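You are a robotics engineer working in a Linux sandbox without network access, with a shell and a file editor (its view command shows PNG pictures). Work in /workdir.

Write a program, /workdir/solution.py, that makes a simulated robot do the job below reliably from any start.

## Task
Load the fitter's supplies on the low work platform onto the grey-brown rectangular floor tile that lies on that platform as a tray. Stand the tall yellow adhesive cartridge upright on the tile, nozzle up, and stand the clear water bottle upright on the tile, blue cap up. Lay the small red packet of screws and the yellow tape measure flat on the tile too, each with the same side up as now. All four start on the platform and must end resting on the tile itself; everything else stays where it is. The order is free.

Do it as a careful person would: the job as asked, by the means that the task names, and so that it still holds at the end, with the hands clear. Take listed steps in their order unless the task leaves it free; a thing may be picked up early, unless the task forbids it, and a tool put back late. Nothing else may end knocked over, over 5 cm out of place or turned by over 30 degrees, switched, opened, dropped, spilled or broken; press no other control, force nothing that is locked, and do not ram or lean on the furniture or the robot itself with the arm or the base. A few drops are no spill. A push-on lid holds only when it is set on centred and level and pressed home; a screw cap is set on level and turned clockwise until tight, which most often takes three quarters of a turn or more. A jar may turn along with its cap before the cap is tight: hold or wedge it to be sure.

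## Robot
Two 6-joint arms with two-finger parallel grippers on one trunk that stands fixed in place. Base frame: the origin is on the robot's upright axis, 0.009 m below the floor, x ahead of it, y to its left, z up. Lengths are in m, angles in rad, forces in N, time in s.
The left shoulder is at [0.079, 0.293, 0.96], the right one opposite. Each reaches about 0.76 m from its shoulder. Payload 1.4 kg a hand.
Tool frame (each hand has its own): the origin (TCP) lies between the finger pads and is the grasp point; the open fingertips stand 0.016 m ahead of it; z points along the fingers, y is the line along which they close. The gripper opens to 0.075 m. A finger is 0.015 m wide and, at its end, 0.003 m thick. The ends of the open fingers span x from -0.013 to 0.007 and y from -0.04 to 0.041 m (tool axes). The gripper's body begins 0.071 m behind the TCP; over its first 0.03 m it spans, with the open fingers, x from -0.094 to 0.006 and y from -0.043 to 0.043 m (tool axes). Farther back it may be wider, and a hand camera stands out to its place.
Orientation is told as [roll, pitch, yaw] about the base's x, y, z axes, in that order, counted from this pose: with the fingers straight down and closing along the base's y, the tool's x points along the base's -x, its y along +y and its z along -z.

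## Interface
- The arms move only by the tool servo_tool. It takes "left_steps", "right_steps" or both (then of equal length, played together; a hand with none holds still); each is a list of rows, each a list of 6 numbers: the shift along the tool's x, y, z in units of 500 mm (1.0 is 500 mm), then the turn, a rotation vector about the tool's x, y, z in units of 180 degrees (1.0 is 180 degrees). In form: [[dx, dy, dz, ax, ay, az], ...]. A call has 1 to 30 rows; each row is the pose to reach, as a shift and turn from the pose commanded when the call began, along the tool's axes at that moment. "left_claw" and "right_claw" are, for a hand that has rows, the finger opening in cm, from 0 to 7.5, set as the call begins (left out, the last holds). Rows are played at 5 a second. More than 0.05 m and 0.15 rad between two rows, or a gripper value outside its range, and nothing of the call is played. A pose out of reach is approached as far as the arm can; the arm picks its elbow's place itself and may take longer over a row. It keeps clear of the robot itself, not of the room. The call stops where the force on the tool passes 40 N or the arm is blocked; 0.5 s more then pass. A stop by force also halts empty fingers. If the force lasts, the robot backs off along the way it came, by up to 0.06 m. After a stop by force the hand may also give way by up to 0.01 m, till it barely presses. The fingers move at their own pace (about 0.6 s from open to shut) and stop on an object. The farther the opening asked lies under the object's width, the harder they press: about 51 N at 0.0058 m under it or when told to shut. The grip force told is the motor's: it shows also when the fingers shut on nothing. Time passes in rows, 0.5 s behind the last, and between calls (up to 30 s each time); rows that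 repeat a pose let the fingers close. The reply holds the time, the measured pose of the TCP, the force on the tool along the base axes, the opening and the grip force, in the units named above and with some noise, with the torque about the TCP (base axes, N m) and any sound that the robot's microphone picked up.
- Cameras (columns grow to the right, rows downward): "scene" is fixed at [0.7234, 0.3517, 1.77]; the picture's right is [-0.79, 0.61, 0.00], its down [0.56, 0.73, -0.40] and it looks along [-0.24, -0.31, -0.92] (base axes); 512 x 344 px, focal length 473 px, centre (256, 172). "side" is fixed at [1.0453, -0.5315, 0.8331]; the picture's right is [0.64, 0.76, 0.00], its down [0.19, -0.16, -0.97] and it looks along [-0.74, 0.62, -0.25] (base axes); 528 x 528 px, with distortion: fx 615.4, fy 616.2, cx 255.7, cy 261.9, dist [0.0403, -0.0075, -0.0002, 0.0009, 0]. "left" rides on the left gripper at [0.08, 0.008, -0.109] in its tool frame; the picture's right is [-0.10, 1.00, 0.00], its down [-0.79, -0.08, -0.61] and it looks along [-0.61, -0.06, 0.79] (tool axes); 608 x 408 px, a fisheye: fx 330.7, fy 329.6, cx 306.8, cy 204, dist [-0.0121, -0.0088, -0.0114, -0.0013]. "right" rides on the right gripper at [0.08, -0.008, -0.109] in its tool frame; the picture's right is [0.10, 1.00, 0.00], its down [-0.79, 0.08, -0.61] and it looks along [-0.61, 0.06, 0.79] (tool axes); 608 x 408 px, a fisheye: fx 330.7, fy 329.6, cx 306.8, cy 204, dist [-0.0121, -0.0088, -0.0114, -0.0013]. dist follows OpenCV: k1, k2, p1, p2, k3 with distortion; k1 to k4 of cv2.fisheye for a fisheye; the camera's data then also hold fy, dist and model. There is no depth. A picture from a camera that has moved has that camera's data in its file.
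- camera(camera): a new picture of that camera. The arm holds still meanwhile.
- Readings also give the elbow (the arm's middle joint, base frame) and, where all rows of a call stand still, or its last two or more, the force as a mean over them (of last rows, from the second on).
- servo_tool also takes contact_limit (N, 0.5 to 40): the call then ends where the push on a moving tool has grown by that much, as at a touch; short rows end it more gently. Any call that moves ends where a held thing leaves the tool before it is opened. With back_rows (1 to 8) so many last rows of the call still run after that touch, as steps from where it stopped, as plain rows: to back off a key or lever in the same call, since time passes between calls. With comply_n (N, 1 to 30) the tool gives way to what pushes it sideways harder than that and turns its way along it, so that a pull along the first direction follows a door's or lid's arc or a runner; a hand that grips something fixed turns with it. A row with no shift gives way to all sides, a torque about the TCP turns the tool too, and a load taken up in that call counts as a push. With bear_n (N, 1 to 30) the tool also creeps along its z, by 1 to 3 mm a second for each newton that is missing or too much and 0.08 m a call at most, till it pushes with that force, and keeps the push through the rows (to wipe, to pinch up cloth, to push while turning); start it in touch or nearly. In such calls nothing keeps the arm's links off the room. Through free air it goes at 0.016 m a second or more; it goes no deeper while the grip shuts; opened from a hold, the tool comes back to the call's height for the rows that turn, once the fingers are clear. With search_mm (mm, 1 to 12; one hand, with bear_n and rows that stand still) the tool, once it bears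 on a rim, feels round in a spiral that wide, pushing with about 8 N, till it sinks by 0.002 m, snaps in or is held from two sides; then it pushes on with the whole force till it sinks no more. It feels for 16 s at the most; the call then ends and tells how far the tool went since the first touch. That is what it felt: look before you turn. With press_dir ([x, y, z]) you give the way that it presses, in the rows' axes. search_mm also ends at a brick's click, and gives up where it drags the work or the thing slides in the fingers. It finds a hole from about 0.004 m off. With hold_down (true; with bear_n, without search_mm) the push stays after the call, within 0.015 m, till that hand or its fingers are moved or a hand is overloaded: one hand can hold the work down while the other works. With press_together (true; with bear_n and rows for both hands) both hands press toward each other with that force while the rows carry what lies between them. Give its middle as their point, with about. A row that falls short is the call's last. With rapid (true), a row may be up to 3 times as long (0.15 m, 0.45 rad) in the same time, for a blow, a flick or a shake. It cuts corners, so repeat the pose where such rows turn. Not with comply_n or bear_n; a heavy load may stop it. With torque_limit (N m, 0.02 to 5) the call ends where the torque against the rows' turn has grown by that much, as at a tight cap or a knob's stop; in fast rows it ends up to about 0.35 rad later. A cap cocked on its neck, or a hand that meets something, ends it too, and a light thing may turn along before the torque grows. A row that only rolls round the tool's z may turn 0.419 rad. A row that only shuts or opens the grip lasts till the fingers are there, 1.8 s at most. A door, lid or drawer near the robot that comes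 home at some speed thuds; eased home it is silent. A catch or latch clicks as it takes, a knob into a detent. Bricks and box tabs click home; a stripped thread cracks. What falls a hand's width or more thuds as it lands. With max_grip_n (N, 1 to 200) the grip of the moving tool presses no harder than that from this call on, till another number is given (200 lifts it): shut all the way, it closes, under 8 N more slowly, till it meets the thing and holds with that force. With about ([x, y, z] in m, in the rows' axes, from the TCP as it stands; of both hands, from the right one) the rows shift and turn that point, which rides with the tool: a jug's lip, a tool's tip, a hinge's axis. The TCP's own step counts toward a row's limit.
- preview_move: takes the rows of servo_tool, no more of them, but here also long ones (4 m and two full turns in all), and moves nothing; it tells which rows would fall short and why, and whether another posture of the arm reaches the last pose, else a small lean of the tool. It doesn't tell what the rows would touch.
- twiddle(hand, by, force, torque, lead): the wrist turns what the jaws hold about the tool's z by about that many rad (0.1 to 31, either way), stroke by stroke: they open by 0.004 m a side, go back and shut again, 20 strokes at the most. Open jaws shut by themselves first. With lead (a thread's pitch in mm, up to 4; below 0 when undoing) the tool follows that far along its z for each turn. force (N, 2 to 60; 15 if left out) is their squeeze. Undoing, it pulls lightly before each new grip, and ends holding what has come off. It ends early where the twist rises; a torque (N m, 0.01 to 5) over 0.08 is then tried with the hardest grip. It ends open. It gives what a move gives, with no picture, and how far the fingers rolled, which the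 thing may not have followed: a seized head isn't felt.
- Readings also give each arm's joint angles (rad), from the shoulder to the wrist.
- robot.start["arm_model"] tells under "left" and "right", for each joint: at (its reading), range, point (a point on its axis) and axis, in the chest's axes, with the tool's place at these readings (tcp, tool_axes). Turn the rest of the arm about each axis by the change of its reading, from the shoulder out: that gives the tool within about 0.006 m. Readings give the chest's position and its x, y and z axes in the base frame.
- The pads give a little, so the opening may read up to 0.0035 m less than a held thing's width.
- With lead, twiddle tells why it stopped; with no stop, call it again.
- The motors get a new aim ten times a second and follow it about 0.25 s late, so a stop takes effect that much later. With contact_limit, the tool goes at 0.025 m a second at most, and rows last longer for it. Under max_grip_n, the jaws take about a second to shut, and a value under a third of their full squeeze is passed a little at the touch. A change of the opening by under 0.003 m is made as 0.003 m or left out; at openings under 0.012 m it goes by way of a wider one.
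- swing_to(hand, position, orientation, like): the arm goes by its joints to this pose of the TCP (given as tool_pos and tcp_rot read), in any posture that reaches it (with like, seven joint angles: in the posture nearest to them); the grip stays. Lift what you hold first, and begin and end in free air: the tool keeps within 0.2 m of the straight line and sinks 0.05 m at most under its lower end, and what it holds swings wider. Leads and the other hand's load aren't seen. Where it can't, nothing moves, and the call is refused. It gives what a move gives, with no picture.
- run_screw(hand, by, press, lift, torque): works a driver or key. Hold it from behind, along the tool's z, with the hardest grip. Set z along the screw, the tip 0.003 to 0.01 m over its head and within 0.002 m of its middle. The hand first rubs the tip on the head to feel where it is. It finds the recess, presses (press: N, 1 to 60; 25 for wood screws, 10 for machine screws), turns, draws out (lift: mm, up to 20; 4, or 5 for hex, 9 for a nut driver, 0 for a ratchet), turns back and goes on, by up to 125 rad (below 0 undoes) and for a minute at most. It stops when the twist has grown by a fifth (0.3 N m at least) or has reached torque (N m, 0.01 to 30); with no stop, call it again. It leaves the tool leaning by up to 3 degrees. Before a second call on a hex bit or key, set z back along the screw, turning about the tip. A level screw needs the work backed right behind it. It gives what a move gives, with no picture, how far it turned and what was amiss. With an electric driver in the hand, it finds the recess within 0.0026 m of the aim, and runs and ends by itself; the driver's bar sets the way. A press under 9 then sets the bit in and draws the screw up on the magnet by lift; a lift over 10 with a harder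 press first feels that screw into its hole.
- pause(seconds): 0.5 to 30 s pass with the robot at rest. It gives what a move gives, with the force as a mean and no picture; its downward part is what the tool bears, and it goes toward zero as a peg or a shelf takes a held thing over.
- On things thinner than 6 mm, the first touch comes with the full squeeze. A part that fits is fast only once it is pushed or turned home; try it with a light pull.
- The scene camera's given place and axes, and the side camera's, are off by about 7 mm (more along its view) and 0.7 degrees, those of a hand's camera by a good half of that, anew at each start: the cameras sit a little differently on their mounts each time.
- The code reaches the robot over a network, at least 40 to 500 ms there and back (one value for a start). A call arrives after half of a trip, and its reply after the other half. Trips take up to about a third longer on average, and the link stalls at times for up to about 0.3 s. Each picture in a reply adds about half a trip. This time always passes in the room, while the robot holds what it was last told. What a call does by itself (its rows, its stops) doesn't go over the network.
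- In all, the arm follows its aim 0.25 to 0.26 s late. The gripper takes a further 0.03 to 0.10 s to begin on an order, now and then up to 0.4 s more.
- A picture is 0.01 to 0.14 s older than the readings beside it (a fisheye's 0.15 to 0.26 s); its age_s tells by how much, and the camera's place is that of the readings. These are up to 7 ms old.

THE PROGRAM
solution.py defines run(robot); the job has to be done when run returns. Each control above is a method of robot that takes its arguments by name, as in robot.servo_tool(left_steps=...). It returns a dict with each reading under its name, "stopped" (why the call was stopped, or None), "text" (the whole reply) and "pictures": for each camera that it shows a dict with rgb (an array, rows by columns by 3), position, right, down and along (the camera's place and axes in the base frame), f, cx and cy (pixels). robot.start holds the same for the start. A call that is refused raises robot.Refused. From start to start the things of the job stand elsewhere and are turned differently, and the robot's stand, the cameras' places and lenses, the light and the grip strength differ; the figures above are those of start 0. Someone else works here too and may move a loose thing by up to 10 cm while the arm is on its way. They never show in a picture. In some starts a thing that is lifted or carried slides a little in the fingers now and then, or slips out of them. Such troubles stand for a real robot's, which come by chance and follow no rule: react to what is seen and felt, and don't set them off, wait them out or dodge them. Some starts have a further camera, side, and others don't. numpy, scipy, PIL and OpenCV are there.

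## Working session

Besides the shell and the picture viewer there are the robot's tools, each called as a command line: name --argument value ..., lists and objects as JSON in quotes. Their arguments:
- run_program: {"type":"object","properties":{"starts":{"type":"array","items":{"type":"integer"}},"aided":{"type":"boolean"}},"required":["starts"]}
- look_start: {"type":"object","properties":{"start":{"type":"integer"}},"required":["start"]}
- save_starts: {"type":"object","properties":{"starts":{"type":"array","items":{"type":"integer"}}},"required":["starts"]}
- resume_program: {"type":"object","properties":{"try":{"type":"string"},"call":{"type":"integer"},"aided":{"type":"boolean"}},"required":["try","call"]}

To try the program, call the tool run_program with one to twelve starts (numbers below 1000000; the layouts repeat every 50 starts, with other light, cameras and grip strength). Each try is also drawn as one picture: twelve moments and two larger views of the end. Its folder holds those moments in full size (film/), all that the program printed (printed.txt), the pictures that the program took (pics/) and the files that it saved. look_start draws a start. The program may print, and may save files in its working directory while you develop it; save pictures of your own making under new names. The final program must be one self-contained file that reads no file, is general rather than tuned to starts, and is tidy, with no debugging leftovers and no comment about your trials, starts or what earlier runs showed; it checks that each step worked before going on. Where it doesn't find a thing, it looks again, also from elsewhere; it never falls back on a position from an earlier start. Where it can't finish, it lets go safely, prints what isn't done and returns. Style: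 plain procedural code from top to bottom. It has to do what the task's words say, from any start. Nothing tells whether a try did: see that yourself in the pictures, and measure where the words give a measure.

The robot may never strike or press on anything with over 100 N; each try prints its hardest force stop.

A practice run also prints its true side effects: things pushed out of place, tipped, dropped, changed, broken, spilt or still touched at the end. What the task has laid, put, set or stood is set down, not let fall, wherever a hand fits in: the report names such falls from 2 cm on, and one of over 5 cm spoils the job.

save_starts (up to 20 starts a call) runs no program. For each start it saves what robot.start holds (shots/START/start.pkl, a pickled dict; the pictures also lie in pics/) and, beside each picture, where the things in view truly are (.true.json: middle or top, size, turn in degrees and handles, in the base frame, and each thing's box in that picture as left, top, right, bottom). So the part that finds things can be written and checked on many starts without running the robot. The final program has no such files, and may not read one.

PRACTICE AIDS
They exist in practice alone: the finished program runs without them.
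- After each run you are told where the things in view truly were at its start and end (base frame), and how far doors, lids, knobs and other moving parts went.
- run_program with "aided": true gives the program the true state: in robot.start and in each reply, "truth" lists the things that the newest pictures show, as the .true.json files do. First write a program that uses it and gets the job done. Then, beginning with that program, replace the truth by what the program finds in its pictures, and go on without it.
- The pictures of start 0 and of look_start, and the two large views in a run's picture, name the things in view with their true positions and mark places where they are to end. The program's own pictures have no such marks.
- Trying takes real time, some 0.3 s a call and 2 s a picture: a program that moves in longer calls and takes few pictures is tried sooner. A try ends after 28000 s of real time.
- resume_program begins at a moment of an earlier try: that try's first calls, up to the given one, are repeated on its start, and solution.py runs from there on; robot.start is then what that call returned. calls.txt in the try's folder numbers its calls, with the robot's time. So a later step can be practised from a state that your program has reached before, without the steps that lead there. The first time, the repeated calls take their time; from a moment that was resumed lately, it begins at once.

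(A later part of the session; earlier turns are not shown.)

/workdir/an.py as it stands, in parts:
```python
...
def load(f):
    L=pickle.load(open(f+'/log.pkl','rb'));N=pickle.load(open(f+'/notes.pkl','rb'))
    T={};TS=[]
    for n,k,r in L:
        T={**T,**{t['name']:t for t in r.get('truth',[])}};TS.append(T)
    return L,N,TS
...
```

```bash
cd /workdir && cat src/e_plan.py
```

```text
# ---------------------------------------------------------------- planning

# For each thing: the TCP's height on it, its width there, the opening to take it with and the squeeze in N;
# the hand's headings, tilts (both in degrees) and shifts ahead to choose from, the favourite first; and
# the halts on the way in, as (back, up) from the grasp.
GRASP = {
    "tape": {"height": 0.024, "width": 0.069, "opening": 0.075, "squeeze": 40,
             "headings": (0, 90, 180, 270), "tilts": (20, 10, 0, 26, 32, 37, 42), "shifts": (-0.007,),
             "halts": ((0.02, 0.11), (0.0, 0.040))},
    "packet": {"height": 0.0215, "width": 0.050, "opening": 0.064, "squeeze": 25,
               "headings": (0, 180), "tilts": (20, 10, 0, 26, 32, 37, 42),
               "shifts": (-0.007, 0.0, -0.014, 0.007, -0.021, 0.014, -0.028),
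               "halts": ((0.02, 0.11), (0.0, 0.040))},
    "cartridge": {"height": 0.175, "width": 0.047, "opening": 0.075, "squeeze": 40,
                  "headings": range(-60, 61, 15), "tilts": (40, 30, 20, 50, 60), "shifts": (-0.002,),
                  "halts": ((0.05, 0.095), (0.035, 0.035))},
    "bottle": {"height": 0.218, "width": 0.030, "opening": 0.065, "squeeze": 45,
               "headings": range(-60, 61, 15), "tilts": (35, 25, 15, 45, 55), "shifts": (-0.002,),
               "halts": ((0.03, 0.065), (0.01, 0.030))},
}
TRAVEL_HEIGHT = 0.31  # of the TCP over the deck: the hand passes over everything
ROBOT_BEAM = grid([0.17], np.arange(-0.42, 0.42, 0.01), np.arange(0.80, 0.90, 0.01)).reshape(-1, 3)
LEAST_SPARE = 0.008  # of an arm's reach


def surface(name):
    """Points on a thing's surface, in its own frame."""
    length, width, height = SIZE[name]
    levels = np.linspace(0, height, round(height / 0.009) + 1)
    if name in TALL:
        return np.vstack([circle(np.interp(level, *PROFILE[name]), level, 20) for level in levels])
    if name == "tape":
        return np.vstack([rounded_block(length, height), corners(0.074, 0.074, 0.010, 0.026)])
    sides = [np.linspace(-side / 2, side / 2, round(side / 0.007)) for side in (length, width)]
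    return grid(*sides, levels).reshape(-1, 3)


def obstacles(world, without):
    things = [apply(pose, surface(name)) for name, pose in world["poses"].items() if name not in (without, "tile")]
    return cKDTree(np.vstack([ROBOT_BEAM, world["clutter"], *things]))


def hand_balls(opening):
    """The gripper and its camera as balls in the tool frame: x, y, z and radius."""
    balls = []
    for z, front, thickness in [(0.014, -0.007, 0.003), (0.005, -0.015, 0.004), (-0.005, -0.023, 0.006),
                                (-0.015, -0.030, 0.008), (-0.027, -0.040, 0.013), (-0.040, -0.058, 0.018),
                                (-0.052, -0.088, 0.023), (-0.066, -0.088, 0.023)]:
        for share, side in itertools.product((0.0, 0.33, 0.67, 1.0), (-1, 1)):
            out = opening / 2 + thickness * (1 - 0.5 * share ** 2) - 0.002
            balls.append([0.005 + share * (front - 0.005), side * out, z, 0.002])
    balls += [[x, y, -0.082, 0.02] for x in (-0.078, -0.044, -0.01) for y in (-0.027, 0.0, 0.027)]
    balls += [[-0.044, 0.0, z, 0.033] for z in (-0.115, -0.145, -0.175)]
    balls += [[x, 0.0, -0.122, 0.012] for x in (0.0, 0.02, 0.04, 0.06)]
    return np.array(balls + [[0.088, y, -0.119, 0.018] for y in (-0.008, 0.008)])


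def clearance(hand, tools, opening, tree):
    """For each tool pose, the gap between the arm and the obstacles, up to 4 cm."""
    tools = np.asarray(tools)
    arm, balls = posture(hand, tools), hand_balls(opening)
    elbow, knuckle, wrist = arm["points"][2:5]
    links = [wrist + 0.06 * arm["axes"][4]] + [knuckle + share * (elbow - knuckle) for share in (0, 0.2, 0.4)]
    middles = np.concatenate([balls[:, :3] @ tools[:, :3, :3].transpose(0, 2, 1) + tools[:, None, :3, 3],
                              np.stack(links, 1)], 1)
    gaps = tree.query(middles, distance_upper_bound=0.085)[0] - np.r_[balls[:, 3], [0.045] * len(links)]
    return np.minimum(gaps.min(1), 0.04)


def way_in(world, name, grasp):
    """The poses from travel height down to a grasp, ending with it."""
    yaw = yaw_of(grasp)
    halts = [shifted(grasp, turn([0, 0, yaw]) @ [-back, 0, up]) for back, up in GRASP[name]["halts"]]
    x, y = halts[0][:2, 3]
    return [frame([max(x, 0.36), y, deck_height(world) + TRAVEL_HEIGHT], grasp[:3, :3]), *halts, grasp]


def rate_way(world, hand, name, grasp, tree):
    """A score for going to a grasp or leaving it; minus infinity where that is not safe."""
    if spare_reach(world, hand, grasp) < LEAST_SPARE:
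        return -np.inf
    way = way_in(world, name, grasp)
    high = between(way[0], way[1], (0, 0.25, 0.5, 0.75, 1))
    tools = high + between(way[-2], grasp, (0, 0.5, 1))
    gaps, spare = clearance(hand, tools, GRASP[name]["opening"], tree), spare_reach(world, hand, tools).min()
    gap = min(gaps[:len(high)].min() - 0.008, gaps.min())
    if gap < 0.002 or spare < LEAST_SPARE:
        return -np.inf
    return -3 * np.exp(-gap / 0.008) - 3 * np.exp(-spare / 0.010)


def grasps(world, name, tree, leans=(0,)):
    """All safe ways to take a thing where it is. In each, hold is the tool's pose in the thing's frame."""
    pose, spec = world["poses"][name], GRASP[name]
    options = []
    for hand in HANDS:
        ahead = bearing(hand, pose[:3, 3]) - yaw_of(pose)
        yaws = np.radians(spec["headings"]) + (ahead if name in TALL else 0.0)
        for yaw, tilt, shift, lean in itertools.product(yaws, spec["tilts"], spec["shifts"], np.radians(leans)):
            position = turn([0, 0, yaw]) @ [shift, 0, spec["height"] + 0.02 * abs(lean)]
            hold = tool_pose(position, yaw, np.radians(tilt), lean)
            score = (rate_way(world, hand, name, pose @ hold, tree) - abs(tilt - spec["tilts"][0]) / 50
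                     - ((shift - spec["shifts"][0]) / 0.015) ** 2 - 6 * abs(lean) - 0.5 * (1 - np.cos(yaw - ahead)))
            if score > -np.inf:
                for tried in world["tried"]:
                    score -= np.exp(-np.linalg.norm(difference(tried, pose @ hold) * [100, 100, 100, 2, 2, 2]))
                options.append({"name": name, "hand": hand, "hold": hold, "score": score})
    if not options and name not in TALL and leans == (0,):
        return grasps(world, name, tree, (-5, 5, -10, 10, -15, 15) if name == "packet" else (-5, 5))
    return sorted(options, key=lambda option: -option["score"])


def stretched_hold(name):
    """The hold on a thing with which an arm reaches about farthest."""
    return tool_pose([-0.005, 0, GRASP[name]["height"]], 0.0, np.radians(max(GRASP[name]["tilts"]) - 4))


def many_upright(positions, yaws):
    poses = np.tile(np.eye(4), (len(yaws), 1, 1))
    poses[:, :3, :3], poses[:, :3, 3] = Rotation.from_rotvec(np.outer(yaws, [0, 0, 1])).as_matrix(), positions
    return poses


def arrange(world, order, hands):
    """Places on the tile for the things still to be loaded, in this order and by these hands, and the least margin.

    An evolutionary search keeps wide the gaps between the things, to the tile's edges and to the limit of
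    reach, and leaves each thing and the hand that brings it a free lane to its place.
    """
    tile, count = world["poses"]["tile"], 600
    hand_discs = (np.array([[x, y, 0.0] for x in (0.005, -0.03, -0.06) for y in (-0.032, 0.032)]
                           + [[x, 0.0, 0.0] for x in (0.005, -0.10, -0.14)]), 0.028)
    lanes = arc(1.0, 0.0, yaw_of(tile) + np.radians([120, 140, 160, 180]))

    def placed(poses, discs):
        return discs[0] @ poses[:, :3, :3].transpose(0, 2, 1) + poses[:, None, :3, 3], discs[1]

    def gap(first, second):
        apart = first[0][:, :, None, :2] - second[0][:, None, :, :2]
        return np.sqrt(np.sum(apart ** 2, -1).min((1, 2))) - first[1] - second[1]

    def lane_gaps(positions, discs):
        apart = (discs[0] - positions[:, None]) * [1, 1, 0]
        beside = np.sum(apart ** 2, -1, keepdims=True) - np.maximum(apart @ lanes.T, 0) ** 2
        return np.sqrt(abs(beside.min(1))) - discs[1]

    def rate(layouts):
        there = {name: placed(pose[None], footprint(name)) for name, pose in world["poses"].items()
                 if name in THINGS and name not in order}
        margins, poses, awkward = [], {}, 0.0
        for name, (u, v, yaw) in zip(order, layouts.transpose(1, 2, 0)):
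            positions = apply(tile, np.c_[u, v, np.full(len(u), SIZE["tile"][2])])
            poses[name] = many_upright(positions, yaw)
            discs = placed(poses[name], footprint(name))
            margins.append(-outside(tile, SIZE["tile"], discs[0]).max(1) - discs[1] - (0.004 if name in TALL else -0.002))
            spares = []
            for hand in hands[name]:
                facing = many_upright(positions, bearing(hand, positions.T)) if name in TALL else poses[name]
                spares.append(spare_reach(world, hand, facing @ stretched_hold(name)))
            margins.append(1.5 * (np.max(spares, 0) - LEAST_SPARE))
            lane = np.ones((len(u), len(lanes)))
            for other in there:
                margins.append(gap(discs, there[other]) - 0.002 - 0.014 * (name in TALL and other in TALL))
                if other in TALL and name not in TALL:
                    margins.append(gap(placed(poses[name], hand_discs), there[other]) - 0.002)
                lane = np.minimum(lane, lane_gaps(positions, there[other]) - (0.055 if other in TALL else SIZE[name][1] / 2))
            awkward += 0.4 * ramp(lane.max(1), 0.015, -0.01) + 0.3 * ramp(abs(yaw), 0.7, 1.7)
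            there[name] = discs
        return np.exp(-np.array(margins) / 0.004).sum(0) + awkward, np.min(margins, 0), poses

    random = np.random.default_rng(0)
    extent = np.array([0.045, 0.10, 0.8])
    finalists = []
    for _ in range(3 * len(order)):
        layouts = random.uniform(-1, 1, (count, len(order), 3)) * extent
        for step in np.geomspace(0.4, 0.01, 22):
            elite = layouts[np.argsort(rate(layouts)[0])[:count // 20]]
            noise = random.normal(0, step, layouts.shape) * (random.random((count, len(order), 1)) < 0.6)
            layouts = np.tile(elite, (20, 1, 1)) + noise * extent
            layouts[:len(elite)] = elite
        finalists.append(layouts[0])
    cost, margin, poses = rate(np.array(finalists))
    return {name: poses[name][cost.argmin()] for name in order}, margin[cost.argmin()]


def best_transfer(world, options, places, tree):
    """The best pair of a grasp and one of the places, which come with a score each; None if there is none."""
    plans = []
    for option, (place, bonus) in itertools.product(options, places):
        name, hand, hold = option["name"], option["hand"], option["hold"]
        heading = bearing(hand, place[:3, 3]) if name in TALL else yaw_of(place)
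        for twist in np.radians((0, -15, 15, -30, 30, -50, 50) if name in TALL else (0, -6, 6)):
            score = option["score"] + bonus - abs(twist) * (0.3 if name in TALL else 6.0)
            if not plans or score > plans[0]["score"] - 0.1:
                target = upright(place[:3, 3], heading + twist - yaw_of(hold))
                score += rate_way(world, hand, name, target @ hold, tree)
                if score > -np.inf:
                    plans = sorted([*plans, {**option, "score": score, "target": target}], key=lambda p: -p["score"])
    return next((plan for plan in plans[:3]
                 if carry_path(world, plan, world["poses"][plan["name"]] @ plan["hold"], 0.10)), None)


def resting_places(world, name, hand, tree):
    """Free places on the deck from which this hand can take a thing with any tilt, with their scores."""
    sides = [np.arange(0.06 - side / 2, side / 2 - 0.06, 0.02) for side in SIZE["deck"][:2]]
    spots = apply(world["deck"], grid(*sides, [0.0]).reshape(-1, 3))
    free = (outside(world["poses"]["tile"], SIZE["tile"], spots) > 0.058) & (tree.query(spots + [0, 0, 0.02])[0] > 0.065)
    places = []
    for spot in spots[free]:
        place = upright(spot, bearing(hand, spot))
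        distance = np.linalg.norm(spot - world["poses"][name][:3, 3])
        places.append((place, rate_way(world, hand, name, place @ stretched_hold(name), tree) - 3 * distance))
    return sorted((entry for entry in places if entry[1] > -np.inf), key=lambda entry: -entry[1])[:25]


def plan_next(world, waiting):
    """The next transfer: onto the tile if any thing can go there, else to a place where it is easier to take."""
    world.update(clutter=clutter(world), lost_reach={hand: lost_reach(world, hand) for hand in HANDS})
    trees = {name: obstacles(world, name) for name in waiting if name in world["poses"]}
    hands = dict.fromkeys(waiting, HANDS)
    for name in trees:
        hands[name] = sorted({option["hand"] for option in grasps(world, name, cKDTree(ROBOT_BEAM))}) or HANDS
    detours = []
    for name, tree in trees.items():
        options = grasps(world, name, tree)
        if not options:
            continue
        order = [name] + [other for other in waiting if other != name]
        places, margin = arrange(world, order, {**hands, name: sorted({option["hand"] for option in options})})
        plan = best_transfer(world, options, [(places[name], 0.0)], tree) if margin > 0.004 else None
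        if plan is not None:
            return plan
        detours.append((name, options, order))
    for name, options, order in detours:
        place = arrange(world, order, dict.fromkeys(order, HANDS))[0][name]
        hand = max(HANDS, key=lambda arm: spare_reach(world, arm, place @ stretched_hold(name)))
        plan = (best_transfer(world, options, [(place, 0.0)], trees[name])
                or best_transfer(world, options, resting_places(world, name, hand, trees[name]), trees[name]))
        if plan is not None:
            return plan
    return None


def carry_path(world, plan, start, highest):
    """A way for a held thing from the tool pose start to just over its target, as low as what is in the way allows."""
    name, hand, hold = plan["name"], plan["hand"], plan["hold"]
    tree, end = obstacles(world, name), plan["target"] @ hold
    load = apply(np.linalg.inv(hold), surface(name)[::3])
    detours = grid(np.arange(-0.16, 0.17, 0.04), np.arange(-0.16, 0.17, 0.04), [0.0]).reshape(-1, 3)
    lifts = [lift for lift in (0.028, 0.042, 0.056, 0.075, 0.10, 0.26) if lift <= highest]

    def gaps(tools):
        points = load @ tools[:, :3, :3].transpose(0, 2, 1) + tools[:, None, :3, 3]
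        return np.minimum(clearance(hand, tools, GRASP[name]["width"], tree),
                          tree.query(points, distance_upper_bound=0.03)[0].min(1))

    best, best_cost = None, np.inf
    for lift in lifts:
        first, last = (shifted(pose, [0, 0, deck_height(world) + lift + hold[2, 3] - pose[2, 3]]) for pose in (start, end))
        wanted = min(0.02, gaps(np.array([first, last])).min())
        for detour in sorted(detours, key=np.linalg.norm):
            cost = lift + 0.08 * np.linalg.norm(detour)
            middle = shifted(between(first, last, [0.5])[0], detour)
            if cost > best_cost or outside(world["deck"], SIZE["deck"], middle[:3, 3]) > -0.03:
                continue
            tools = np.array(between(first, middle, np.linspace(0, 0.9, 10)) + between(middle, last, np.linspace(0, 1, 11)))
            if spare_reach(world, hand, tools).min() < LEAST_SPARE / 2:
                continue
            # Away from its ends the hand strays more from the way, so the gap has to be wider there.
            from_ends = np.linalg.norm(tools[:, None, :3, 3] - [first[:3, 3], last[:3, 3]], axis=-1).min(1)
            found = gaps(tools)
            cost += 3 * np.max(np.minimum(wanted + 0.2 * from_ends, 0.02) - found, initial=0)
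            if cost < best_cost and found.min() > min(0.005, wanted - 0.001):
                best, best_cost = [first, middle, last], cost
    return best
```

```bash
cd /workdir && cat src/f_move.py src/g_task.py
```

```text
# ---------------------------------------------------------------- moving

BRISK, CAREFUL, GENTLE = 0.024, 0.016, 0.009  # mean length of a row; 3 rad count as a metre
JOINT_STIFFNESS = np.array([80.0, 80.0, 80.0, 10.0, 10.0, 10.0])  # N m per rad
JOINT_DRAG = np.radians([0.18, 0.45, 0.35, 0.2, 0.2, 0.15])  # how far friction keeps a joint behind its aim


def play(robot, world, hand, rows, **options):
    """Play rows with one hand. Tells whether they ran to their end."""
    before = world["reading"][f"{hand}_joint angles"][0]
    world["reading"] = robot.servo_tool(**{f"{hand}_steps": np.asarray(rows).tolist()}, **options)
    turned = SIDE[hand] * (before - world["reading"][f"{hand}_joint angles"][0])
    world["backlash"][hand] = np.clip(world["backlash"][hand] + turned / BACKLASH, -1, 1)
    if world["reading"]["stopped"]:  # the command has fallen back to the measured pose
        world["drag"][hand], world["load"][hand] = np.zeros(6), 0.0
    return not world["reading"]["stopped"]


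def set_grip(robot, world, hand, opening, squeeze=200):
    """Move the fingers of a hand that stands still. Gives the opening that they come to."""
    play(robot, world, hand, np.zeros((7, 6)), max_grip_n=squeeze, **{f"{hand}_claw": round(100 * opening, 2)})
    return world["reading"][f"{hand}_grip_width"]


def aim_for(hand, tool, drag, load):
    """The command that keeps the soft joints at a tool pose, against their friction and a load in N."""
    joints = jacobian(hand, tool)
    lead = drag + load * joints[2] / JOINT_STIFFNESS
    return nudge(tool, jacobian(hand, nudge(tool, joints @ lead / 2)) @ lead)


def step_to(robot, world, hand, pose, pace, load=None, rubbing=True):
    """One straight, eased move toward a true pose, taking up a new load on the way. Tells whether it ran through."""
    now, goal = read_tool(world["reading"], hand), pose
    for _ in range(3):
        goal = nudge(pose, -tool_error(world, hand, goal))
    drag, old_load = world["drag"][hand], world["load"][hand]
    added = 0.0 if load is None else load - old_load
    shift, twist = np.linalg.norm(difference(now, goal).reshape(2, 3), axis=1)
    needed = max(shift, twist / 3, 0.008 * abs(added), 1e-6) / pace
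    shares = np.linspace(0, 1, min(int(needed), 28) + 2)[1:]
    shares = np.r_[shares ** 2 * (3 - 2 * shares), 1.0] * min(1.0, 29 / needed)
    rows, last, origin = [], now, aim_for(hand, now, drag, old_load)
    for share, tool in zip(shares, between(now, goal, shares)):
        turned = np.linalg.lstsq(jacobian(hand, tool), difference(last, tool), rcond=None)[0]
        drag, last = np.clip(drag + turned * rubbing, -JOINT_DRAG, JOINT_DRAG), tool
        change = difference(origin, aim_for(hand, tool, drag, old_load + share * added))
        rows.append((change.reshape(2, 3) @ origin[:3, :3] / [[0.5], [np.pi]]).ravel())
    world["drag"][hand], world["load"][hand] = drag, old_load + added
    return play(robot, world, hand, rows)


def miss(world, hand, pose):
    """How far a hand is from a pose, counting a turn by what it does at the fingers."""
    return np.linalg.norm(difference(true_tool(world, hand), pose) * [1, 1, 0.5, 0.05, 0.05, 0.05])


def ease_off(robot, world, hand, strain):
    """Take back what a blocked hand was told to go but didn't, so that it no longer presses."""
    step_to(robot, world, hand, nudge(true_tool(world, hand), -0.8 * strain), GENTLE, rubbing=False)


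def grips(world, hand):
    """Whether the fingers are shut on something."""
    return world["reading"][f"{hand}_grasp_force"] > 5 and world["reading"][f"{hand}_grip_width"] > 0.006


def check_hold(robot, world, plan):
    """Look how far a held thing has slid in the fingers and correct the plan's hold. False if it has left them."""
    name, hand = plan["name"], plan["hand"]
    if not grips(world, hand) or abs(world["reading"][f"{hand}_grip_width"] - GRASP[name]["width"]) > 0.009:
        return False
    drop = slide(plan["first_view"], take_view(robot, world, hand), name, plan["first_hold"])
    if drop is not None:
        plan["hold"] = shifted(plan["first_hold"], [0, 0, drop])
    return True


def go(robot, world, hand, pose, tolerance=0.015, pace=BRISK, plan=None):
    """Bring a hand to a true pose, making up for the joints' friction. False if something holds it back.

    With the plan of a held thing, the pose is that of the thing, which is watched after every move.
    """
    def goal():
        return pose if plan is None else pose @ plan["hold"]

    strain, stalls = np.zeros(6), 0
    for _ in range(7):
        aim, before = goal(), miss(world, hand, goal())
        if before < tolerance:
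            return True
        if not step_to(robot, world, hand, aim, pace) or (plan is not None and not check_hold(robot, world, plan)):
            return False
        if miss(world, hand, aim) > max(0.8 * before, 0.010):
            strain, stalls = strain + difference(true_tool(world, hand), aim), stalls + 1
        else:
            strain, stalls = np.zeros(6), 0
        if stalls > 1 or (stalls and np.linalg.norm(world["reading"][f"{hand}_force"]) > 25):
            ease_off(robot, world, hand, strain)
            return False
    return miss(world, hand, goal()) < tolerance + 0.004


def descend(robot, world, hand, pose):
    """Go down to a pose in ever shorter strides. If the hand meets something, it stays there without pressing.

    Gives the distance that is left.
    """
    start = true_tool(world, hand)[:3, 3]
    length = np.linalg.norm(pose[:3, 3] - start)
    direction = (pose[:3, 3] - start) / length
    left, strain = length, np.zeros(6)
    while left > 0.0015 and strain[:3] @ direction < np.clip(2 * left, 0.007, 0.018):
        aim = shifted(pose, -max(left - np.clip(left / 3, 0.006, 0.015), 0) * direction)
        if not step_to(robot, world, hand, aim, GENTLE):
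            return left
        tool = true_tool(world, hand)
        before, left = left, (pose[:3, 3] - tool[:3, 3]) @ direction
        shortfall = difference(tool, aim)
        strain = np.zeros(6) if shortfall[:3] @ direction < 0.6 * (before - left) else strain + shortfall
    if strain[:3] @ direction > 0.003:
        ease_off(robot, world, hand, strain)
    return left


def gate(hand):
    """The pose by which a hand passes between its parking place and the work."""
    return tool_pose([0.37, 0.30 * SIDE[hand], 0.85], 0.0, 0.1)


def travel(robot, world, hand, pose):
    """Bring a hand that is parked or at travel height to a pose at that height, with the other one parked."""
    park(robot, world, next(other for other in HANDS if other != hand))
    if true_tool(world, hand)[1, 3] * SIDE[hand] > 0.40:
        go(robot, world, hand, gate(hand), 0.03)
    return go(robot, world, hand, pose)


def park(robot, world, hand):
    """Raise an empty hand and take it aside, out of the scene camera's view of the platform."""
    tool = true_tool(world, hand)
    if tool[1, 3] * SIDE[hand] < 0.48:
        go(robot, world, hand, shifted(tool, [0, 0, max(deck_height(world) + TRAVEL_HEIGHT - tool[2, 3], 0)]))
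        go(robot, world, hand, gate(hand), 0.03)
        go(robot, world, hand, tool_pose([0.28, 0.52 * SIDE[hand], 0.86], np.pi / 4 * SIDE[hand], 0.0), 0.03)


# ---------------------------------------------------------------- surveying

def within_reach(hand, pose):
    """The pose, drawn toward the arm's base as far as it must be."""
    inward = -0.01 * turn([0, 0, bearing(hand, pose[:3, 3])])[:, 0]
    for _ in range(30):
        if posture(hand, pose)["spare"] > 0.018:
            break
        pose = shifted(pose, inward)
    return pose


def viewpoints(world, hand, variant):
    """Two poses from which a hand's camera overlooks the work; each variant gives other ones."""
    x, y = world["poses"]["tile"][:2, 3]
    side, shift = SIDE[hand], (0.0, 0.07, -0.07)[variant % 3]
    stations = ((0.17, 0.08 + 0.10 * side, 0.36, -10 * side, 5), (0.13, 0.06 + 0.08 * side, 0.32, -55 * side, 0))
    return [within_reach(hand, tool_pose([x - back, y + left + shift, deck_height(world) + up], *np.radians(angles)))
            for back, left, up, *angles in stations]


def first_survey(robot, world, variant):
    """Calibrate the cameras and the arms, and find the platform and the things. Tells whether it worked."""
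    for hand in HANDS:
        park(robot, world, hand)
    world["poses"].clear()
    scene = take_view(robot, world, "scene")
    tile = find_tile(world, scene)
    if tile is None:
        return False
    set_state(world, "height", tile[2, 3], 0.02 ** 2)
    set_pose(world, "tile", tile)
    views = [scene]
    for hand in HANDS:
        calibrate_mount(world, hand, take_view(robot, world, hand))
        for pose in viewpoints(world, hand, variant):
            travel(robot, world, hand, pose)
            views.append(take_view(robot, world, hand))
    if not calibrate(world, views):
        return False
    world["deck"] = find_rectangle(scene, SIZE["deck"], deck_height(world), "wood", "grey", world["poses"]["tile"])[0]
    return True


def survey(robot, world, stations):
    """Look from these stations (hand and pose) and with the scene camera, and seek the things that are lost."""
    views = []
    for hand, pose in stations:
        travel(robot, world, hand, pose)
        views.append(look(robot, world, hand))
    for hand in HANDS:
        park(robot, world, hand)
    views.append(look(robot, world, "scene"))
    for name in THINGS:
        if name not in world["poses"] or not any(name in view["shows"] for view in views):
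            world["poses"].pop(name, None)
            pose = find_thing(views, name, deck_height(world) + 0.004, world["poses"])
            if pose is not None:
                set_pose(world, name, pose)
    world["views"] = world["views"][-10:] + views


def full_survey(robot, world, variant):
    survey(robot, world, [(hand, pose) for hand in HANDS for pose in viewpoints(world, hand, variant)])


# ---------------------------------------------------------------- one transfer

def disturbed(world, before):
    """Whether a thing has left the pose that it had before."""
    for name, pose in before.items():
        if name not in world["poses"]:
            return True
        shift, twist = displacement(name, pose, world["poses"][name])
        if max(np.linalg.norm(shift[:2]), 0.05 * abs(twist)) > 0.012:
            return True
    return False


def withdraw(robot, world, hand, name, grasp):
    """Leave a grasp, or the way to it, upward to travel height; in short strides while the fingers are beside the thing."""
    way = way_in(world, name, grasp)
    for pose in between(grasp, way[2], (0.1, 0.25, 0.4, 0.6, 0.8)):
        if pose[2, 3] > true_tool(world, hand)[2, 3]:
            step_to(robot, world, hand, pose, GENTLE)
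    for pose in way[2::-1]:
        if pose[2, 3] > true_tool(world, hand)[2, 3] + 0.005:
            go(robot, world, hand, pose, 0.006, CAREFUL)


def reach(robot, world, plan):
    """Close in on a thing, looking at each halt, till the open fingers are around it. Tells whether they are."""
    name, hand, before = plan["name"], plan["hand"], dict(world["poses"])
    grasp = before[name] @ plan["hold"]
    if not travel(robot, world, hand, way_in(world, name, grasp)[0]):
        return False
    look(robot, world, "scene")
    for halt, tolerance in ((1, 0.005), (2, 0.002)):
        if disturbed(world, before) or not go(robot, world, hand, way_in(world, name, grasp)[halt], tolerance, CAREFUL):
            return False
        shows = look(robot, world, hand)["shows"]
        if name in shows:
            grasp = upright([*shows[name][:2, 3], world["poses"][name][2, 3]], yaw_of(shows[name])) @ plan["hold"]
    if name not in shows or disturbed(world, before):
        return False
    if GRASP[name]["opening"] < FULL_OPENING:
        set_grip(robot, world, hand, GRASP[name]["opening"])
    return go(robot, world, hand, way_in(world, name, grasp)[2], 0.002, GENTLE) and descend(robot, world, hand, grasp) < 0.005


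def take(robot, world, plan):
    """Shut the fingers on a thing and take up its weight. Tells whether they hold it as planned."""
    name, hand = plan["name"], plan["hand"]
    if abs(set_grip(robot, world, hand, 0.0, GRASP[name]["squeeze"]) - GRASP[name]["width"]) > 0.006:
        return False
    # The closing fingers have centred the thing between them.
    offset = (np.linalg.inv(world["poses"][name]) @ true_tool(world, hand))[:3, 3] - plan["hold"][:3, 3]
    closing = plan["hold"][:3, 1]
    plan["hold"] = shifted(plan["hold"], offset - closing * (closing @ offset))
    plan.update(first_hold=plan["hold"], first_view=take_view(robot, world, hand))
    return step_to(robot, world, hand, shifted(true_tool(world, hand), [0, 0, 0.003]), GENTLE, WEIGHT[name])


def held_pose(world, plan):
    return true_tool(world, plan["hand"]) @ np.linalg.inv(plan["hold"])


def carry(robot, world, plan, place):
    """Lift a held thing, take it over a place and lower it. Tells whether it came down all the way."""
    hand, before = plan["hand"], dict(world["poses"])
    path = carry_path(world, {**plan, "target": place}, true_tool(world, hand), 0.26)
    if path is None:
        return False
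    for pose, tolerance in zip([tool @ np.linalg.inv(plan["hold"]) for tool in path], (0.004, 0.008, 0.003)):
        if not go(robot, world, hand, pose, tolerance, GENTLE, plan):
            return False
    track(world, take_view(robot, world, "scene"), "tile")
    if disturbed(world, before) or not check_hold(robot, world, plan):
        return False
    descend(robot, world, hand, shifted(place @ plan["hold"], [0, 0, -0.002]))
    return check_hold(robot, world, plan) and held_pose(world, plan)[2, 3] - place[2, 3] < 0.015


def second_place(world, target, tile):
    """A target, a little farther from its nearest neighbour. If it lay on the tile, then at this pose, it stays on it."""
    if outside(tile, SIZE["tile"], target[:3, 3]) < 0:
        target = world["poses"]["tile"] @ np.linalg.inv(tile) @ target
    away = min(((target - pose)[:3, 3] * [1, 1, 0] for name, pose in world["poses"].items() if name != "tile"),
               key=np.linalg.norm, default=np.ones(3))
    return shifted(target, 0.008 * away / np.linalg.norm(away)) if np.linalg.norm(away) < 0.10 else target


def let_go(robot, world, hand, opening):
    """Lower what the fingers hold till it bears, and open them."""
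    if grips(world, hand):
        descend(robot, world, hand, shifted(true_tool(world, hand), [0, 0, -0.28]))
    release(robot, world, hand, opening)


def release(robot, world, hand, opening):
    """Hand a thing's weight over to what it stands on, and open the fingers."""
    if world["load"][hand]:
        step_to(robot, world, hand, true_tool(world, hand), GENTLE, 0.0)
    set_grip(robot, world, hand, opening)


def deliver(robot, world, plan):
    """Set a held thing down at its target; failing that beside it, back where it was, or at last right below."""
    name, hand, tile = plan["name"], plan["hand"], world["poses"]["tile"]
    origin = world["poses"].pop(name)
    down = (carry(robot, world, plan, plan["target"])
            or check_hold(robot, world, plan) and carry(robot, world, plan, second_place(world, plan["target"], tile))
            or check_hold(robot, world, plan) and carry(robot, world, plan, origin))
    if down:
        release(robot, world, hand, GRASP[name]["opening"])
        pose = held_pose(world, plan)
        set_pose(world, name, upright(pose[:3, 3]) if name in TALL else pose)
    elif set_grip(robot, world, hand, 0.0, GRASP[name]["squeeze"]) > 0.006:
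        let_go(robot, world, hand, GRASP[name]["opening"])
    else:  # it has slipped out: the fingers stay shut till they are clear of it
        step_to(robot, world, hand, shifted(true_tool(world, hand), [0, 0, 0.03]), GENTLE, 0.0)
    return down


def transfer(robot, world, plan):
    """Take a thing and set it down as planned. The hand ends open and at travel height."""
    name, hand = plan["name"], plan["hand"]
    grasp = world["poses"][name] @ plan["hold"]
    world["tried"].append(grasp)
    if reach(robot, world, plan):
        if take(robot, world, plan):
            deliver(robot, world, plan)
        else:
            release(robot, world, hand, GRASP[name]["opening"])
        grasp = true_tool(world, hand)
    withdraw(robot, world, hand, name, grasp)
    if world["reading"][f"{hand}_grip_width"] < FULL_OPENING - 0.002:
        set_grip(robot, world, hand, FULL_OPENING)


# ---------------------------------------------------------------- the job

def unfinished(world):
    """The things that aren't known to stand within the tile's edges."""
    return [name for name in THINGS if name not in world["poses"]
            or tile_margins(world, name, world["poses"][name])[0] < (-0.005 if name == "tape" else -0.002)]


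def load_tile(robot, world):
    if not any(first_survey(robot, world, variant) for variant in range(3)):
        return
    setbacks, attempts = 0, dict.fromkeys(THINGS, 0)
    while unfinished(world) and setbacks < 4 and sum(attempts.values()) < 24:
        waiting = sorted(unfinished(world), key=lambda name: attempts[name] // 4)
        lost = any(name not in world["poses"] for name in waiting)
        plan = None if lost and setbacks < 2 else plan_next(world, waiting)
        if plan is None:
            setbacks += 1
            full_survey(robot, world, setbacks)
        else:
            setbacks = 0
            attempts[plan["name"]] += 1
            transfer(robot, world, plan)
            survey(robot, world, [(plan["hand"], viewpoints(world, plan["hand"], 0)[0])])


def run(robot):
    world = new_world(robot.start)
    try:
        load_tile(robot, world)
    except robot.Refused as refusal:
        print(f"The robot refused a call: {refusal}")
        for hand in HANDS:
            let_go(robot, world, hand, FULL_OPENING)
    for hand in HANDS:
        park(robot, world, hand)
    waiting = unfinished(world)
    print(f"Not on the tile: {', '.join(waiting)}." if waiting else "All four things are on the tile.")
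```

```bash
cd /workdir && ls; ls -d runs/* 2>/dev/null | tail -20; cat t_seq.py rp.py ed.py build.py devtail.py dev.py n.sh pic.py
```

```text
D.pkl
D2.pkl
an.py
an1.py
an2.py
an3.py
an4.py
an5.py
build.py
cam0.py
dev.py
devtail.py
e1.py
e2.py
e3.py
ed.py
ev.py
exp.py
fing.py
id1.py
id2.py
id3.py
id4.py
id5.py
id6.py
id7.py
kin0.py
n.sh
ov.py
pe.py
pic.py
pics
rp.py
runs
shots
snap.py
solution.py
src
src_006
src_007
start0
t1.py
t_arm.py
t_arm2.py
t_hold.py
t_per.py
t_plan.py
t_seq.py
tapev.py
tl.py
v
runs/005_start3
runs/005_start4
runs/005_start5
runs/005_start6
runs/006_start10
runs/006_start12
runs/006_start13
runs/006_start17
runs/006_start19
runs/006_start7
runs/006_start8
runs/006_start9
runs/007_start19
runs/007_start2
runs/007_start57
runs/007_start58
runs/007_start59
runs/007_start7
runs/007_start8
runs/007_start9
from rp import *
ims=[]
for f in sorted(glob.glob('runs/'+sys.argv[1])):
    w,L,N,TS,tv=replay(f);cl=clutter(w);ims.append(top(w,L,w['views'][0],cl));o=f[5:];real=clutter
    import dev;dev.clutter=lambda w:cl
    for k in range(7):
        u=unfinished(w)
        if not u: break
        t=time.time();p=plan_next(w,u)
        if p is None: o+=' NONE';break
        path=carry_path(w,p,w['poses'][p['name']]@p['hold'],.26)
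        o+=' | %s%s %.1f s%.0f t%.0f l%.0f (%d,%d) %.0fs'%(p['name'][:2],p['hand'][0].upper(),p['score'],1000*(turn([0,0,-yaw_of(p['hold'])])@p['hold'][:3,3])[0],np.degrees(np.arccos(-p['hold'][2,2])),1000*(path[0][2,3]-p['hold'][2,3]-deck_height(w)),*(1000*(np.linalg.inv(w['poses']['tile'])@p['target'])[:2,3]),time.time()-t)
        set_pose(w,p['name'],p['target'])
    dev.clutter=real
    print(o)
sheet('v/p.png',ims,3)
from an import *
import os
def light(v): return {k:x for k,x in v.items() if k not in('colours','light')}
def replay(f,upto=None):
    """world after the first survey (cached), with the later survey views up to call upto"""
    L,N,TS=load(f);w=new_world(L[0][2])
    class R:
        def camera(s,camera): return L[s.i][2]
    rb=R()
    def tv(i):
        rb.i=i;w['reading']=[x for x in L[:i] if x[0]!='camera'][-1][2];v=take_view(rb,w,L[i][1]['camera']);v['i']=i;return v
    end=[n for n in N if n[1]=='first_survey'][0][0];cams=[i for i in range(end+1) if L[i][0]=='camera']
    c=f+'/w0.pkl'
    if not os.path.exists(c):
        sc=tv(cams[0]);t=find_tile(w,sc);set_state(w,'height',t[2,3],4e-4);set_pose(w,'tile',t);vs=[sc]
        for a in (1,4):
            calibrate_mount(w,L[cams[a]][1]['camera'],tv(cams[a]));vs+=[tv(cams[a+1]),tv(cams[a+2])]
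        calibrate(w,vs);w['deck']=find_rectangle(sc,SIZE['deck'],deck_height(w),'wood','grey',w['poses']['tile'])[0]
        pickle.dump({**w,'views':[light(v) for v in w['views']]},open(c,'wb'))
    w.update(pickle.load(open(c,'rb')))
    w['views']=[{**tv(v['i']),**v} for v in w['views']]
    return w,L,N,TS,tv
def top(w,L,v,cl,z=0.026):
    G=grid(np.arange(.72,.30,-.001),np.arange(.38,-.04,-.001),[deck_height(w)+z])[:,:,0];u=project(v,G).astype(np.float32)
    im=(255*(cv2.remap(L[v['i']][2]['pictures'][v['camera']]['rgb'],u[...,0],u[...,1],cv2.INTER_CUBIC)/255)**.6).astype(np.uint8)
    for p in cl[np.argsort(cl[:,2])]:
        h=(p[2]-deck_height(w))/.08;cv2.circle(im,(int((.38-p[1])*1000),int((.72-p[0])*1000)),1,(int(255*h),int(255-255*abs(2*h-1)),int(255*(1-h))),-1)
    return im
if __name__=='__main__':
    ims=[]
    for f in sorted(glob.glob('runs/'+sys.argv[1])):
        w,L,N,TS,tv=replay(f);ims.append(top(w,L,w['views'][0],clutter(w)))
    sheet('v/p.png',ims,3)
import glob
def _find(a):
    fs=[f for f in sorted(glob.glob('/workdir/src/*.py')) if a in open(f).read()]
    assert len(fs)==1 and open(fs[0]).read().count(a)==1,(a,fs)
    return fs[0]
def sub(a,b):
    f=_find(a);s=open(f).read();open(f,'w').write(s.replace(a,b))
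def func(name,new):
    import re
    f=_find('def '+name+'(');s=open(f).read();i=s.index('def '+name+'(')
    m=re.search(r'\n\n\n(?=\S)',s[i:]);j=i+m.end() if m else len(s)
    open(f,'w').write(s[:i]+(new.strip('\n')+'\n\n\n' if new else '')+s[j:])
import glob,sys
s=''.join(open(f).read() for f in sorted(glob.glob('/workdir/src/*.py'))).rstrip('\n')+'\n'
W="first_survey calibrate_mount survey look plan_next reach carry carry_path transfer descend set_grip unfinished slide take deliver right_up find_fallen".split()
if 'final' not in sys.argv: s+=open('/workdir/devtail.py').read().replace('WRAPPED',repr(W))
open('/workdir/solution.py','w').write(s);compile(s,'s','exec');print(len(s.splitlines()),'lines')


# ---- development logging (not part of the final program)
import pickle as _pickle, time as _time, traceback as _tb
_LOG, _NOTES = [], []


class _Proxy:
    def __init__(self, robot):
        self._robot, self.Refused = robot, robot.Refused
        self.start = {k: v for k, v in robot.start.items() if k != "truth"}
        _LOG.append(("start", {}, robot.start))

    def __getattr__(self, name):
        def call(**kwargs):
            reply = getattr(self._robot, name)(**kwargs)
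            _LOG.append((name, kwargs, reply))
            return {k: v for k, v in reply.items() if k != "truth"}
        return call


def _brief(x):
    if isinstance(x, np.ndarray) and x.shape == (4, 4):
        return "[%.0f %.0f %.0f y%.0f t%.0f]" % (*(1000 * x[:3, 3]), np.degrees(yaw_of(x)), np.degrees(np.arccos(min(abs(x[2, 2]), 1))))
    if isinstance(x, dict):
        if "colours" in x:
            return "view(" + " ".join(k[:2] + _brief(v) for k, v in x.get("shows", {}).items()) + ")"
        if "reading" in x:
            return ""
        return "{" + " ".join(f"{k}:{_brief(v)}" for k, v in x.items()) + "}"
    if isinstance(x, (list, tuple)):
        return "(" + " ".join(_brief(v) for v in x[:6]) + ")"
    if isinstance(x, (float, np.floating)):
        return "%.4f" % x
    if isinstance(x, (str, bool, np.bool_, int)) or x is None:
        return str(x)
    return ""


def _wrap(name):
    inner = globals()[name]

    def outer(*args, **kwargs):
        first, t = len(_LOG), _time.process_time()
        result = inner(*args, **kwargs)
        world = next((a for a in args if isinstance(a, dict) and "reading" in a), None)
        shown = [a["name"] if isinstance(a, dict) and "hold" in a else a for a in args]
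        text = f"{first}-{len(_LOG) - 1} {name} {' '.join(filter(None, map(_brief, shown)))} -> {_brief(result)} ({_time.process_time() - t:.0f}s)"
        _NOTES.append((len(_LOG) - 1, name, text, dict(world["poses"]) if world else None, world["state"].copy() if world else None))
        return result
    globals()[name] = outer


for _name in WRAPPED:
    if _name in globals():
        _wrap(_name)
_run = run
_SNAPS, _take_view = {}, take_view


def take_view(robot, world, camera):
    _SNAPS[len(_LOG)] = _pickle.loads(_pickle.dumps({k: v for k, v in world.items() if k not in ("views", "reading", "clutter")}))
    return _take_view(robot, world, camera)


def run(robot):
    try:
        _run(_Proxy(robot))
    except Exception:
        print(_tb.format_exc()[-900:])
    _pickle.dump(_LOG, open("log.pkl", "wb"))
    _pickle.dump(_SNAPS, open("snaps.pkl", "wb"))
    _pickle.dump(_NOTES, open("notes.pkl", "wb"))
    open("notes.txt", "w").write("\n".join(n[2] for n in _NOTES) + "\n")
import glob,pickle,time,sys
exec(''.join(open(f).read() for f in sorted(glob.glob('/workdir/src/*.py'))))
np.set_printoptions(precision=4,suppress=True,linewidth=170)
NAMES={'grab adhesive cartridge':'cartridge','old floor tile':'tile','water bottle':'bottle','long screws packet':'packet','tape measure':'tape'}
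def true_poses(truth):
    out={}
    for t in truth:
        n=NAMES.get(t['name'])
        if n:
            y=t['yaw']+(90 if n in('tile','packet') else 0)
            out[n]=upright([*t['centre'][:2],t['foot_top_z'][0]],0 if n in TALL else np.radians((y+90)%180-90))
    return out
def read_pose(r,h): return frame(r[h+'_tool_pos'],Rotation.from_euler('xyz',r[h+'_tcp_rot']).as_matrix()@FINGERS_DOWN)
def draw(rgb,view,poses,z=2):
    im=cv2.resize((255*(rgb/255)**0.7).astype(np.uint8),None,fx=z,fy=z,interpolation=cv2.INTER_CUBIC)
    for n,P in poses.items():
        if P is None: continue
        e=trace(view,n,P,4,{k:v for k,v in poses.items() if v is not None})[0]
        for c,o in outlines(n,apply(np.linalg.inv(P),view['pose'][:3,3])):
            o=np.vstack([np.linspace(a,b,8) for a,b in zip(o[:-1],o[1:])])
            cv2.polylines(im,[((project(view,apply(P,o))+.5)*z*8-4).astype(np.int32)],False,(0,255,0),1,cv2.LINE_AA,3)
        for u in e[:,3:5]: cv2.circle(im,tuple(((u+.5)*z).astype(int)),1,(255,0,255),-1)
    return im
def sheet(path,ims,cols):
    h,w=ims[0].shape[:2];ims=[cv2.resize(i,(w,h)) for i in ims]
    while len(ims)%cols: ims.append(ims[0]*0)
    cv2.imwrite(path,np.vstack([np.hstack(ims[i:i+cols]) for i in range(0,len(ims),cols)])[:,:,::-1])
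#!/bin/bash
# short notes of a run
grep -E "${2:-plan_next| reach | carry |set_grip.* 0.0000}" runs/$1/notes.txt | sed -e 's/name://; s/hand://; s/ (0s)//' | cut -c1-170
from an import *
f=glob.glob('runs/'+sys.argv[1])[-1];L=pickle.load(open(f+'/log.pkl','rb'))
ims=[]
for a in sys.argv[2:]:
    n,k,r=L[int(a)];im=cv2.resize((255*(r['pictures'][k['camera']]['rgb']/255)**0.8).astype(np.uint8),(608,408));cv2.putText(im,a,(5,20),0,.7,(255,0,0),2);ims.append(im)
sheet('v/p.png',ims,min(2,len(ims)))
```

```bash
cd /workdir && rm -f runs/*/w0.pkl; time python rp.py '007*'; cat an.py; python - <<'E'
import json,glob
t=json.load(open(glob.glob('/workdir/shots/9/*/*scene.true.json')[0])) if glob.glob('/workdir/shots/9/*/*scene.true.json') else None
print(t)
E
ls shots shots/9
```

```text
from dev import *
def load(f):
    L=pickle.load(open(f+'/log.pkl','rb'));N=pickle.load(open(f+'/notes.pkl','rb'))
    T={};TS=[]
    for n,k,r in L:
        T={**T,**{t['name']:t for t in r.get('truth',[])}};TS.append(T)
    return L,N,TS
def err(poses,TP):
    s=''
    for n in ('tile',)+THINGS:
        if n not in TP or n not in poses: s+=' %s(-)'%n[:2];continue
        d=difference(TP[n],poses[n]);per=np.pi/2 if n=='tape' else np.pi
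        s+=' %s(%.0f %.0f %.0f%s)'%(n[:2],*(d[:3]*1000),'' if n in TALL else ' %.0f°'%np.degrees((d[5]+per/2)%per-per/2))
    return s
def calls(L,TS,a,b,name=None):
    for i in range(a,b+1):
        n,k,r=L[i]
        if n=='camera': print(i,'camera',k['camera']);continue
        h='left' if 'left_steps' in k else 'right';P=read_pose(r,h)
        rows=k.get(h+'_steps',[[0]*6])
        t=[v for kk,v in TS[i].items() if NAMES.get(kk)==name] if name else []
        print(i,h[0],len(rows),'cmd',(P[:3,:3]@rows[-1][:3]*500).round(1),'pos',(P[:3,3]*1000).round(1),'F',r[h+'_force'],'w %.1f'%(r[h+'_grip_width']*1000),r['stopped'] or '',*[(x['centre'],x.get('tilt')) for x in t])
if __name__=='__main__':
    f=glob.glob('runs/'+sys.argv[1])[-1];L,N,TS=load(f)
    if len(sys.argv)>2: calls(L,TS,int(sys.argv[2]),int(sys.argv[3]),*sys.argv[4:])
    else:
        for i,n,text,poses,state in N:
            if n in('look','first_survey'): print(i,text.split()[2][:5],err(poses,true_poses(TS[i].values())),' '.join(x[:2] for x in text.split('view(')[-1].split('] ')) if n=='look' else '')
{'time_s': 0.0, 'things': [{'name': 'grab adhesive cartridge', 'centre': [0.424, 0.02, 0.61], 'size': [0.047, 0.047, 0.23], 'yaw': -42.0, 'tilt': 0, 'foot_top_z': [0.495, 0.725], 'box': [269, 133, 302, 177]}, {'name': 'old floor tile', 'centre': [0.56, -0.09, 0.499], 'size': [0.26, 0.15, 0.008], 'yaw': -85.0, 'tilt': 0, 'foot_top_z': [0.495, 0.503], 'box': [301, 163, 376, 293]}, {'name': 'water bottle', 'centre': [0.385, 0.096, 0.605], 'size': [0.062, 0.062, 0.22], 'yaw': -88.0, 'tilt': 0, 'foot_top_z': [0.495, 0.715], 'box': [251, 95, 286, 143]}, {'name': 'long screws packet', 'centre': [0.496, 0.119, 0.508], 'size': [0.05, 0.075, 0.026], 'yaw': 90.0, 'tilt': 0, 'foot_top_z': [0.495, 0.521], 'box': [301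, 109, 340, 138]}, {'name': 'tape measure', 'centre': [0.359, -0.175, 0.513], 'size': [0.07, 0.068, 0.036], 'yaw': 91.0, 'tilt': 0, 'foot_top_z': [0.495, 0.531], 'box': [218, 237, 255, 275]}, {'name': 'tape hook', 'centre': [0.388, -0.159, 0.513], 'handles': [[0.391, -0.136, 0.513]], 'moves': 'slides', 'axis': [-0.02, 1.0, 0.0], 'now': -0.0, 'shut_open': [0.0, 0.055]}, {'name': 'hop-up right leg lock', 'centre': [0.492, -0.32, 0.447], 'handles': [[0.492, -0.326, 0.447]], 'moves': 'slides', 'axis': [0.0, 0.0, 1.0], 'now': -0.0, 'shut_open': [0.0, 0.007], 'box': [276, 330, 285, 335]}, {'name': 'impact driver chuck', 'centre': [0.549, 0.088, 0.523], 'moves': 'turns', 'axis': [-1.0, -0.09, 0.0], 'pivot': [0.564, 0.09, 0.523], 'now': -0.0, 'shut_open': [0.0, 360.0], 'box': [324, 135, 352, 145]}, {'name': 'open bag of wall plugs', 'centre': [0.437, 0.257, 0.516], 'size': [0.114, 0.114, 0.042], 'yaw': 3.0, 'tilt': 0, 'foot_top_z': [0.495, 0.537]}, {'name': 'wall plug', 'centre': [0.407, 0.237, 0.5], 'size': [0.03, 0.006, 0.007], 'yaw': -82.0, 'tilt': 30, 'foot_top_z': [0.496, 0.505]}, {'name': 'wall plug', 'centre': [0.416, 0.238, 0.5], 'size': [0.03, 0.006, 0.007], 'yaw': -86.0, 'tilt': 30, 'foot_top_z': [0.496, 0.505]}, {'name': 'wall plug', 'centre': [0.425, 0.239, 0.5], 'size': [0.03, 0.006, 0.007], 'yaw': -88.0, 'tilt': 30, 'foot_top_z': [0.496, 0.505]}, {'name': 'wall plug', 'centre': [0.434, 0.24, 0.5], 'size': [0.03, 0.006, 0.007], 'yaw': -86.0, 'tilt': 30, 'foot_top_z': [0.496, 0.505]}, {'name': 'wall plug', 'centre': [0.443, 0.24, 0.5], 'size': [0.03, 0.006, 0.007], 'yaw': -82.0, 'tilt': 30, 'foot_top_z': [0.496, 0.505]}, {'name': 'wall plug', 'centre': [0.452, 0.241, 0.5], 'size': [0.03, 0.006, 0.007], 'yaw': -83.0, 'tilt': 30, 'foot_top_z': [0.496, 0.505]}, {'name':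 'wall plug', 'centre': [0.462, 0.242, 0.5], 'size': [0.03, 0.006, 0.007], 'yaw': -86.0, 'tilt': 30, 'foot_top_z': [0.496, 0.505]}]}
shots:
0
1
10
11
12
13
14
15
16
17
18
19
2
3
4
5
6
7
8
9

shots/9:
pics
start.pkl
real	1m54.063s
user	1m50.129s
sys	0m3.597s
```

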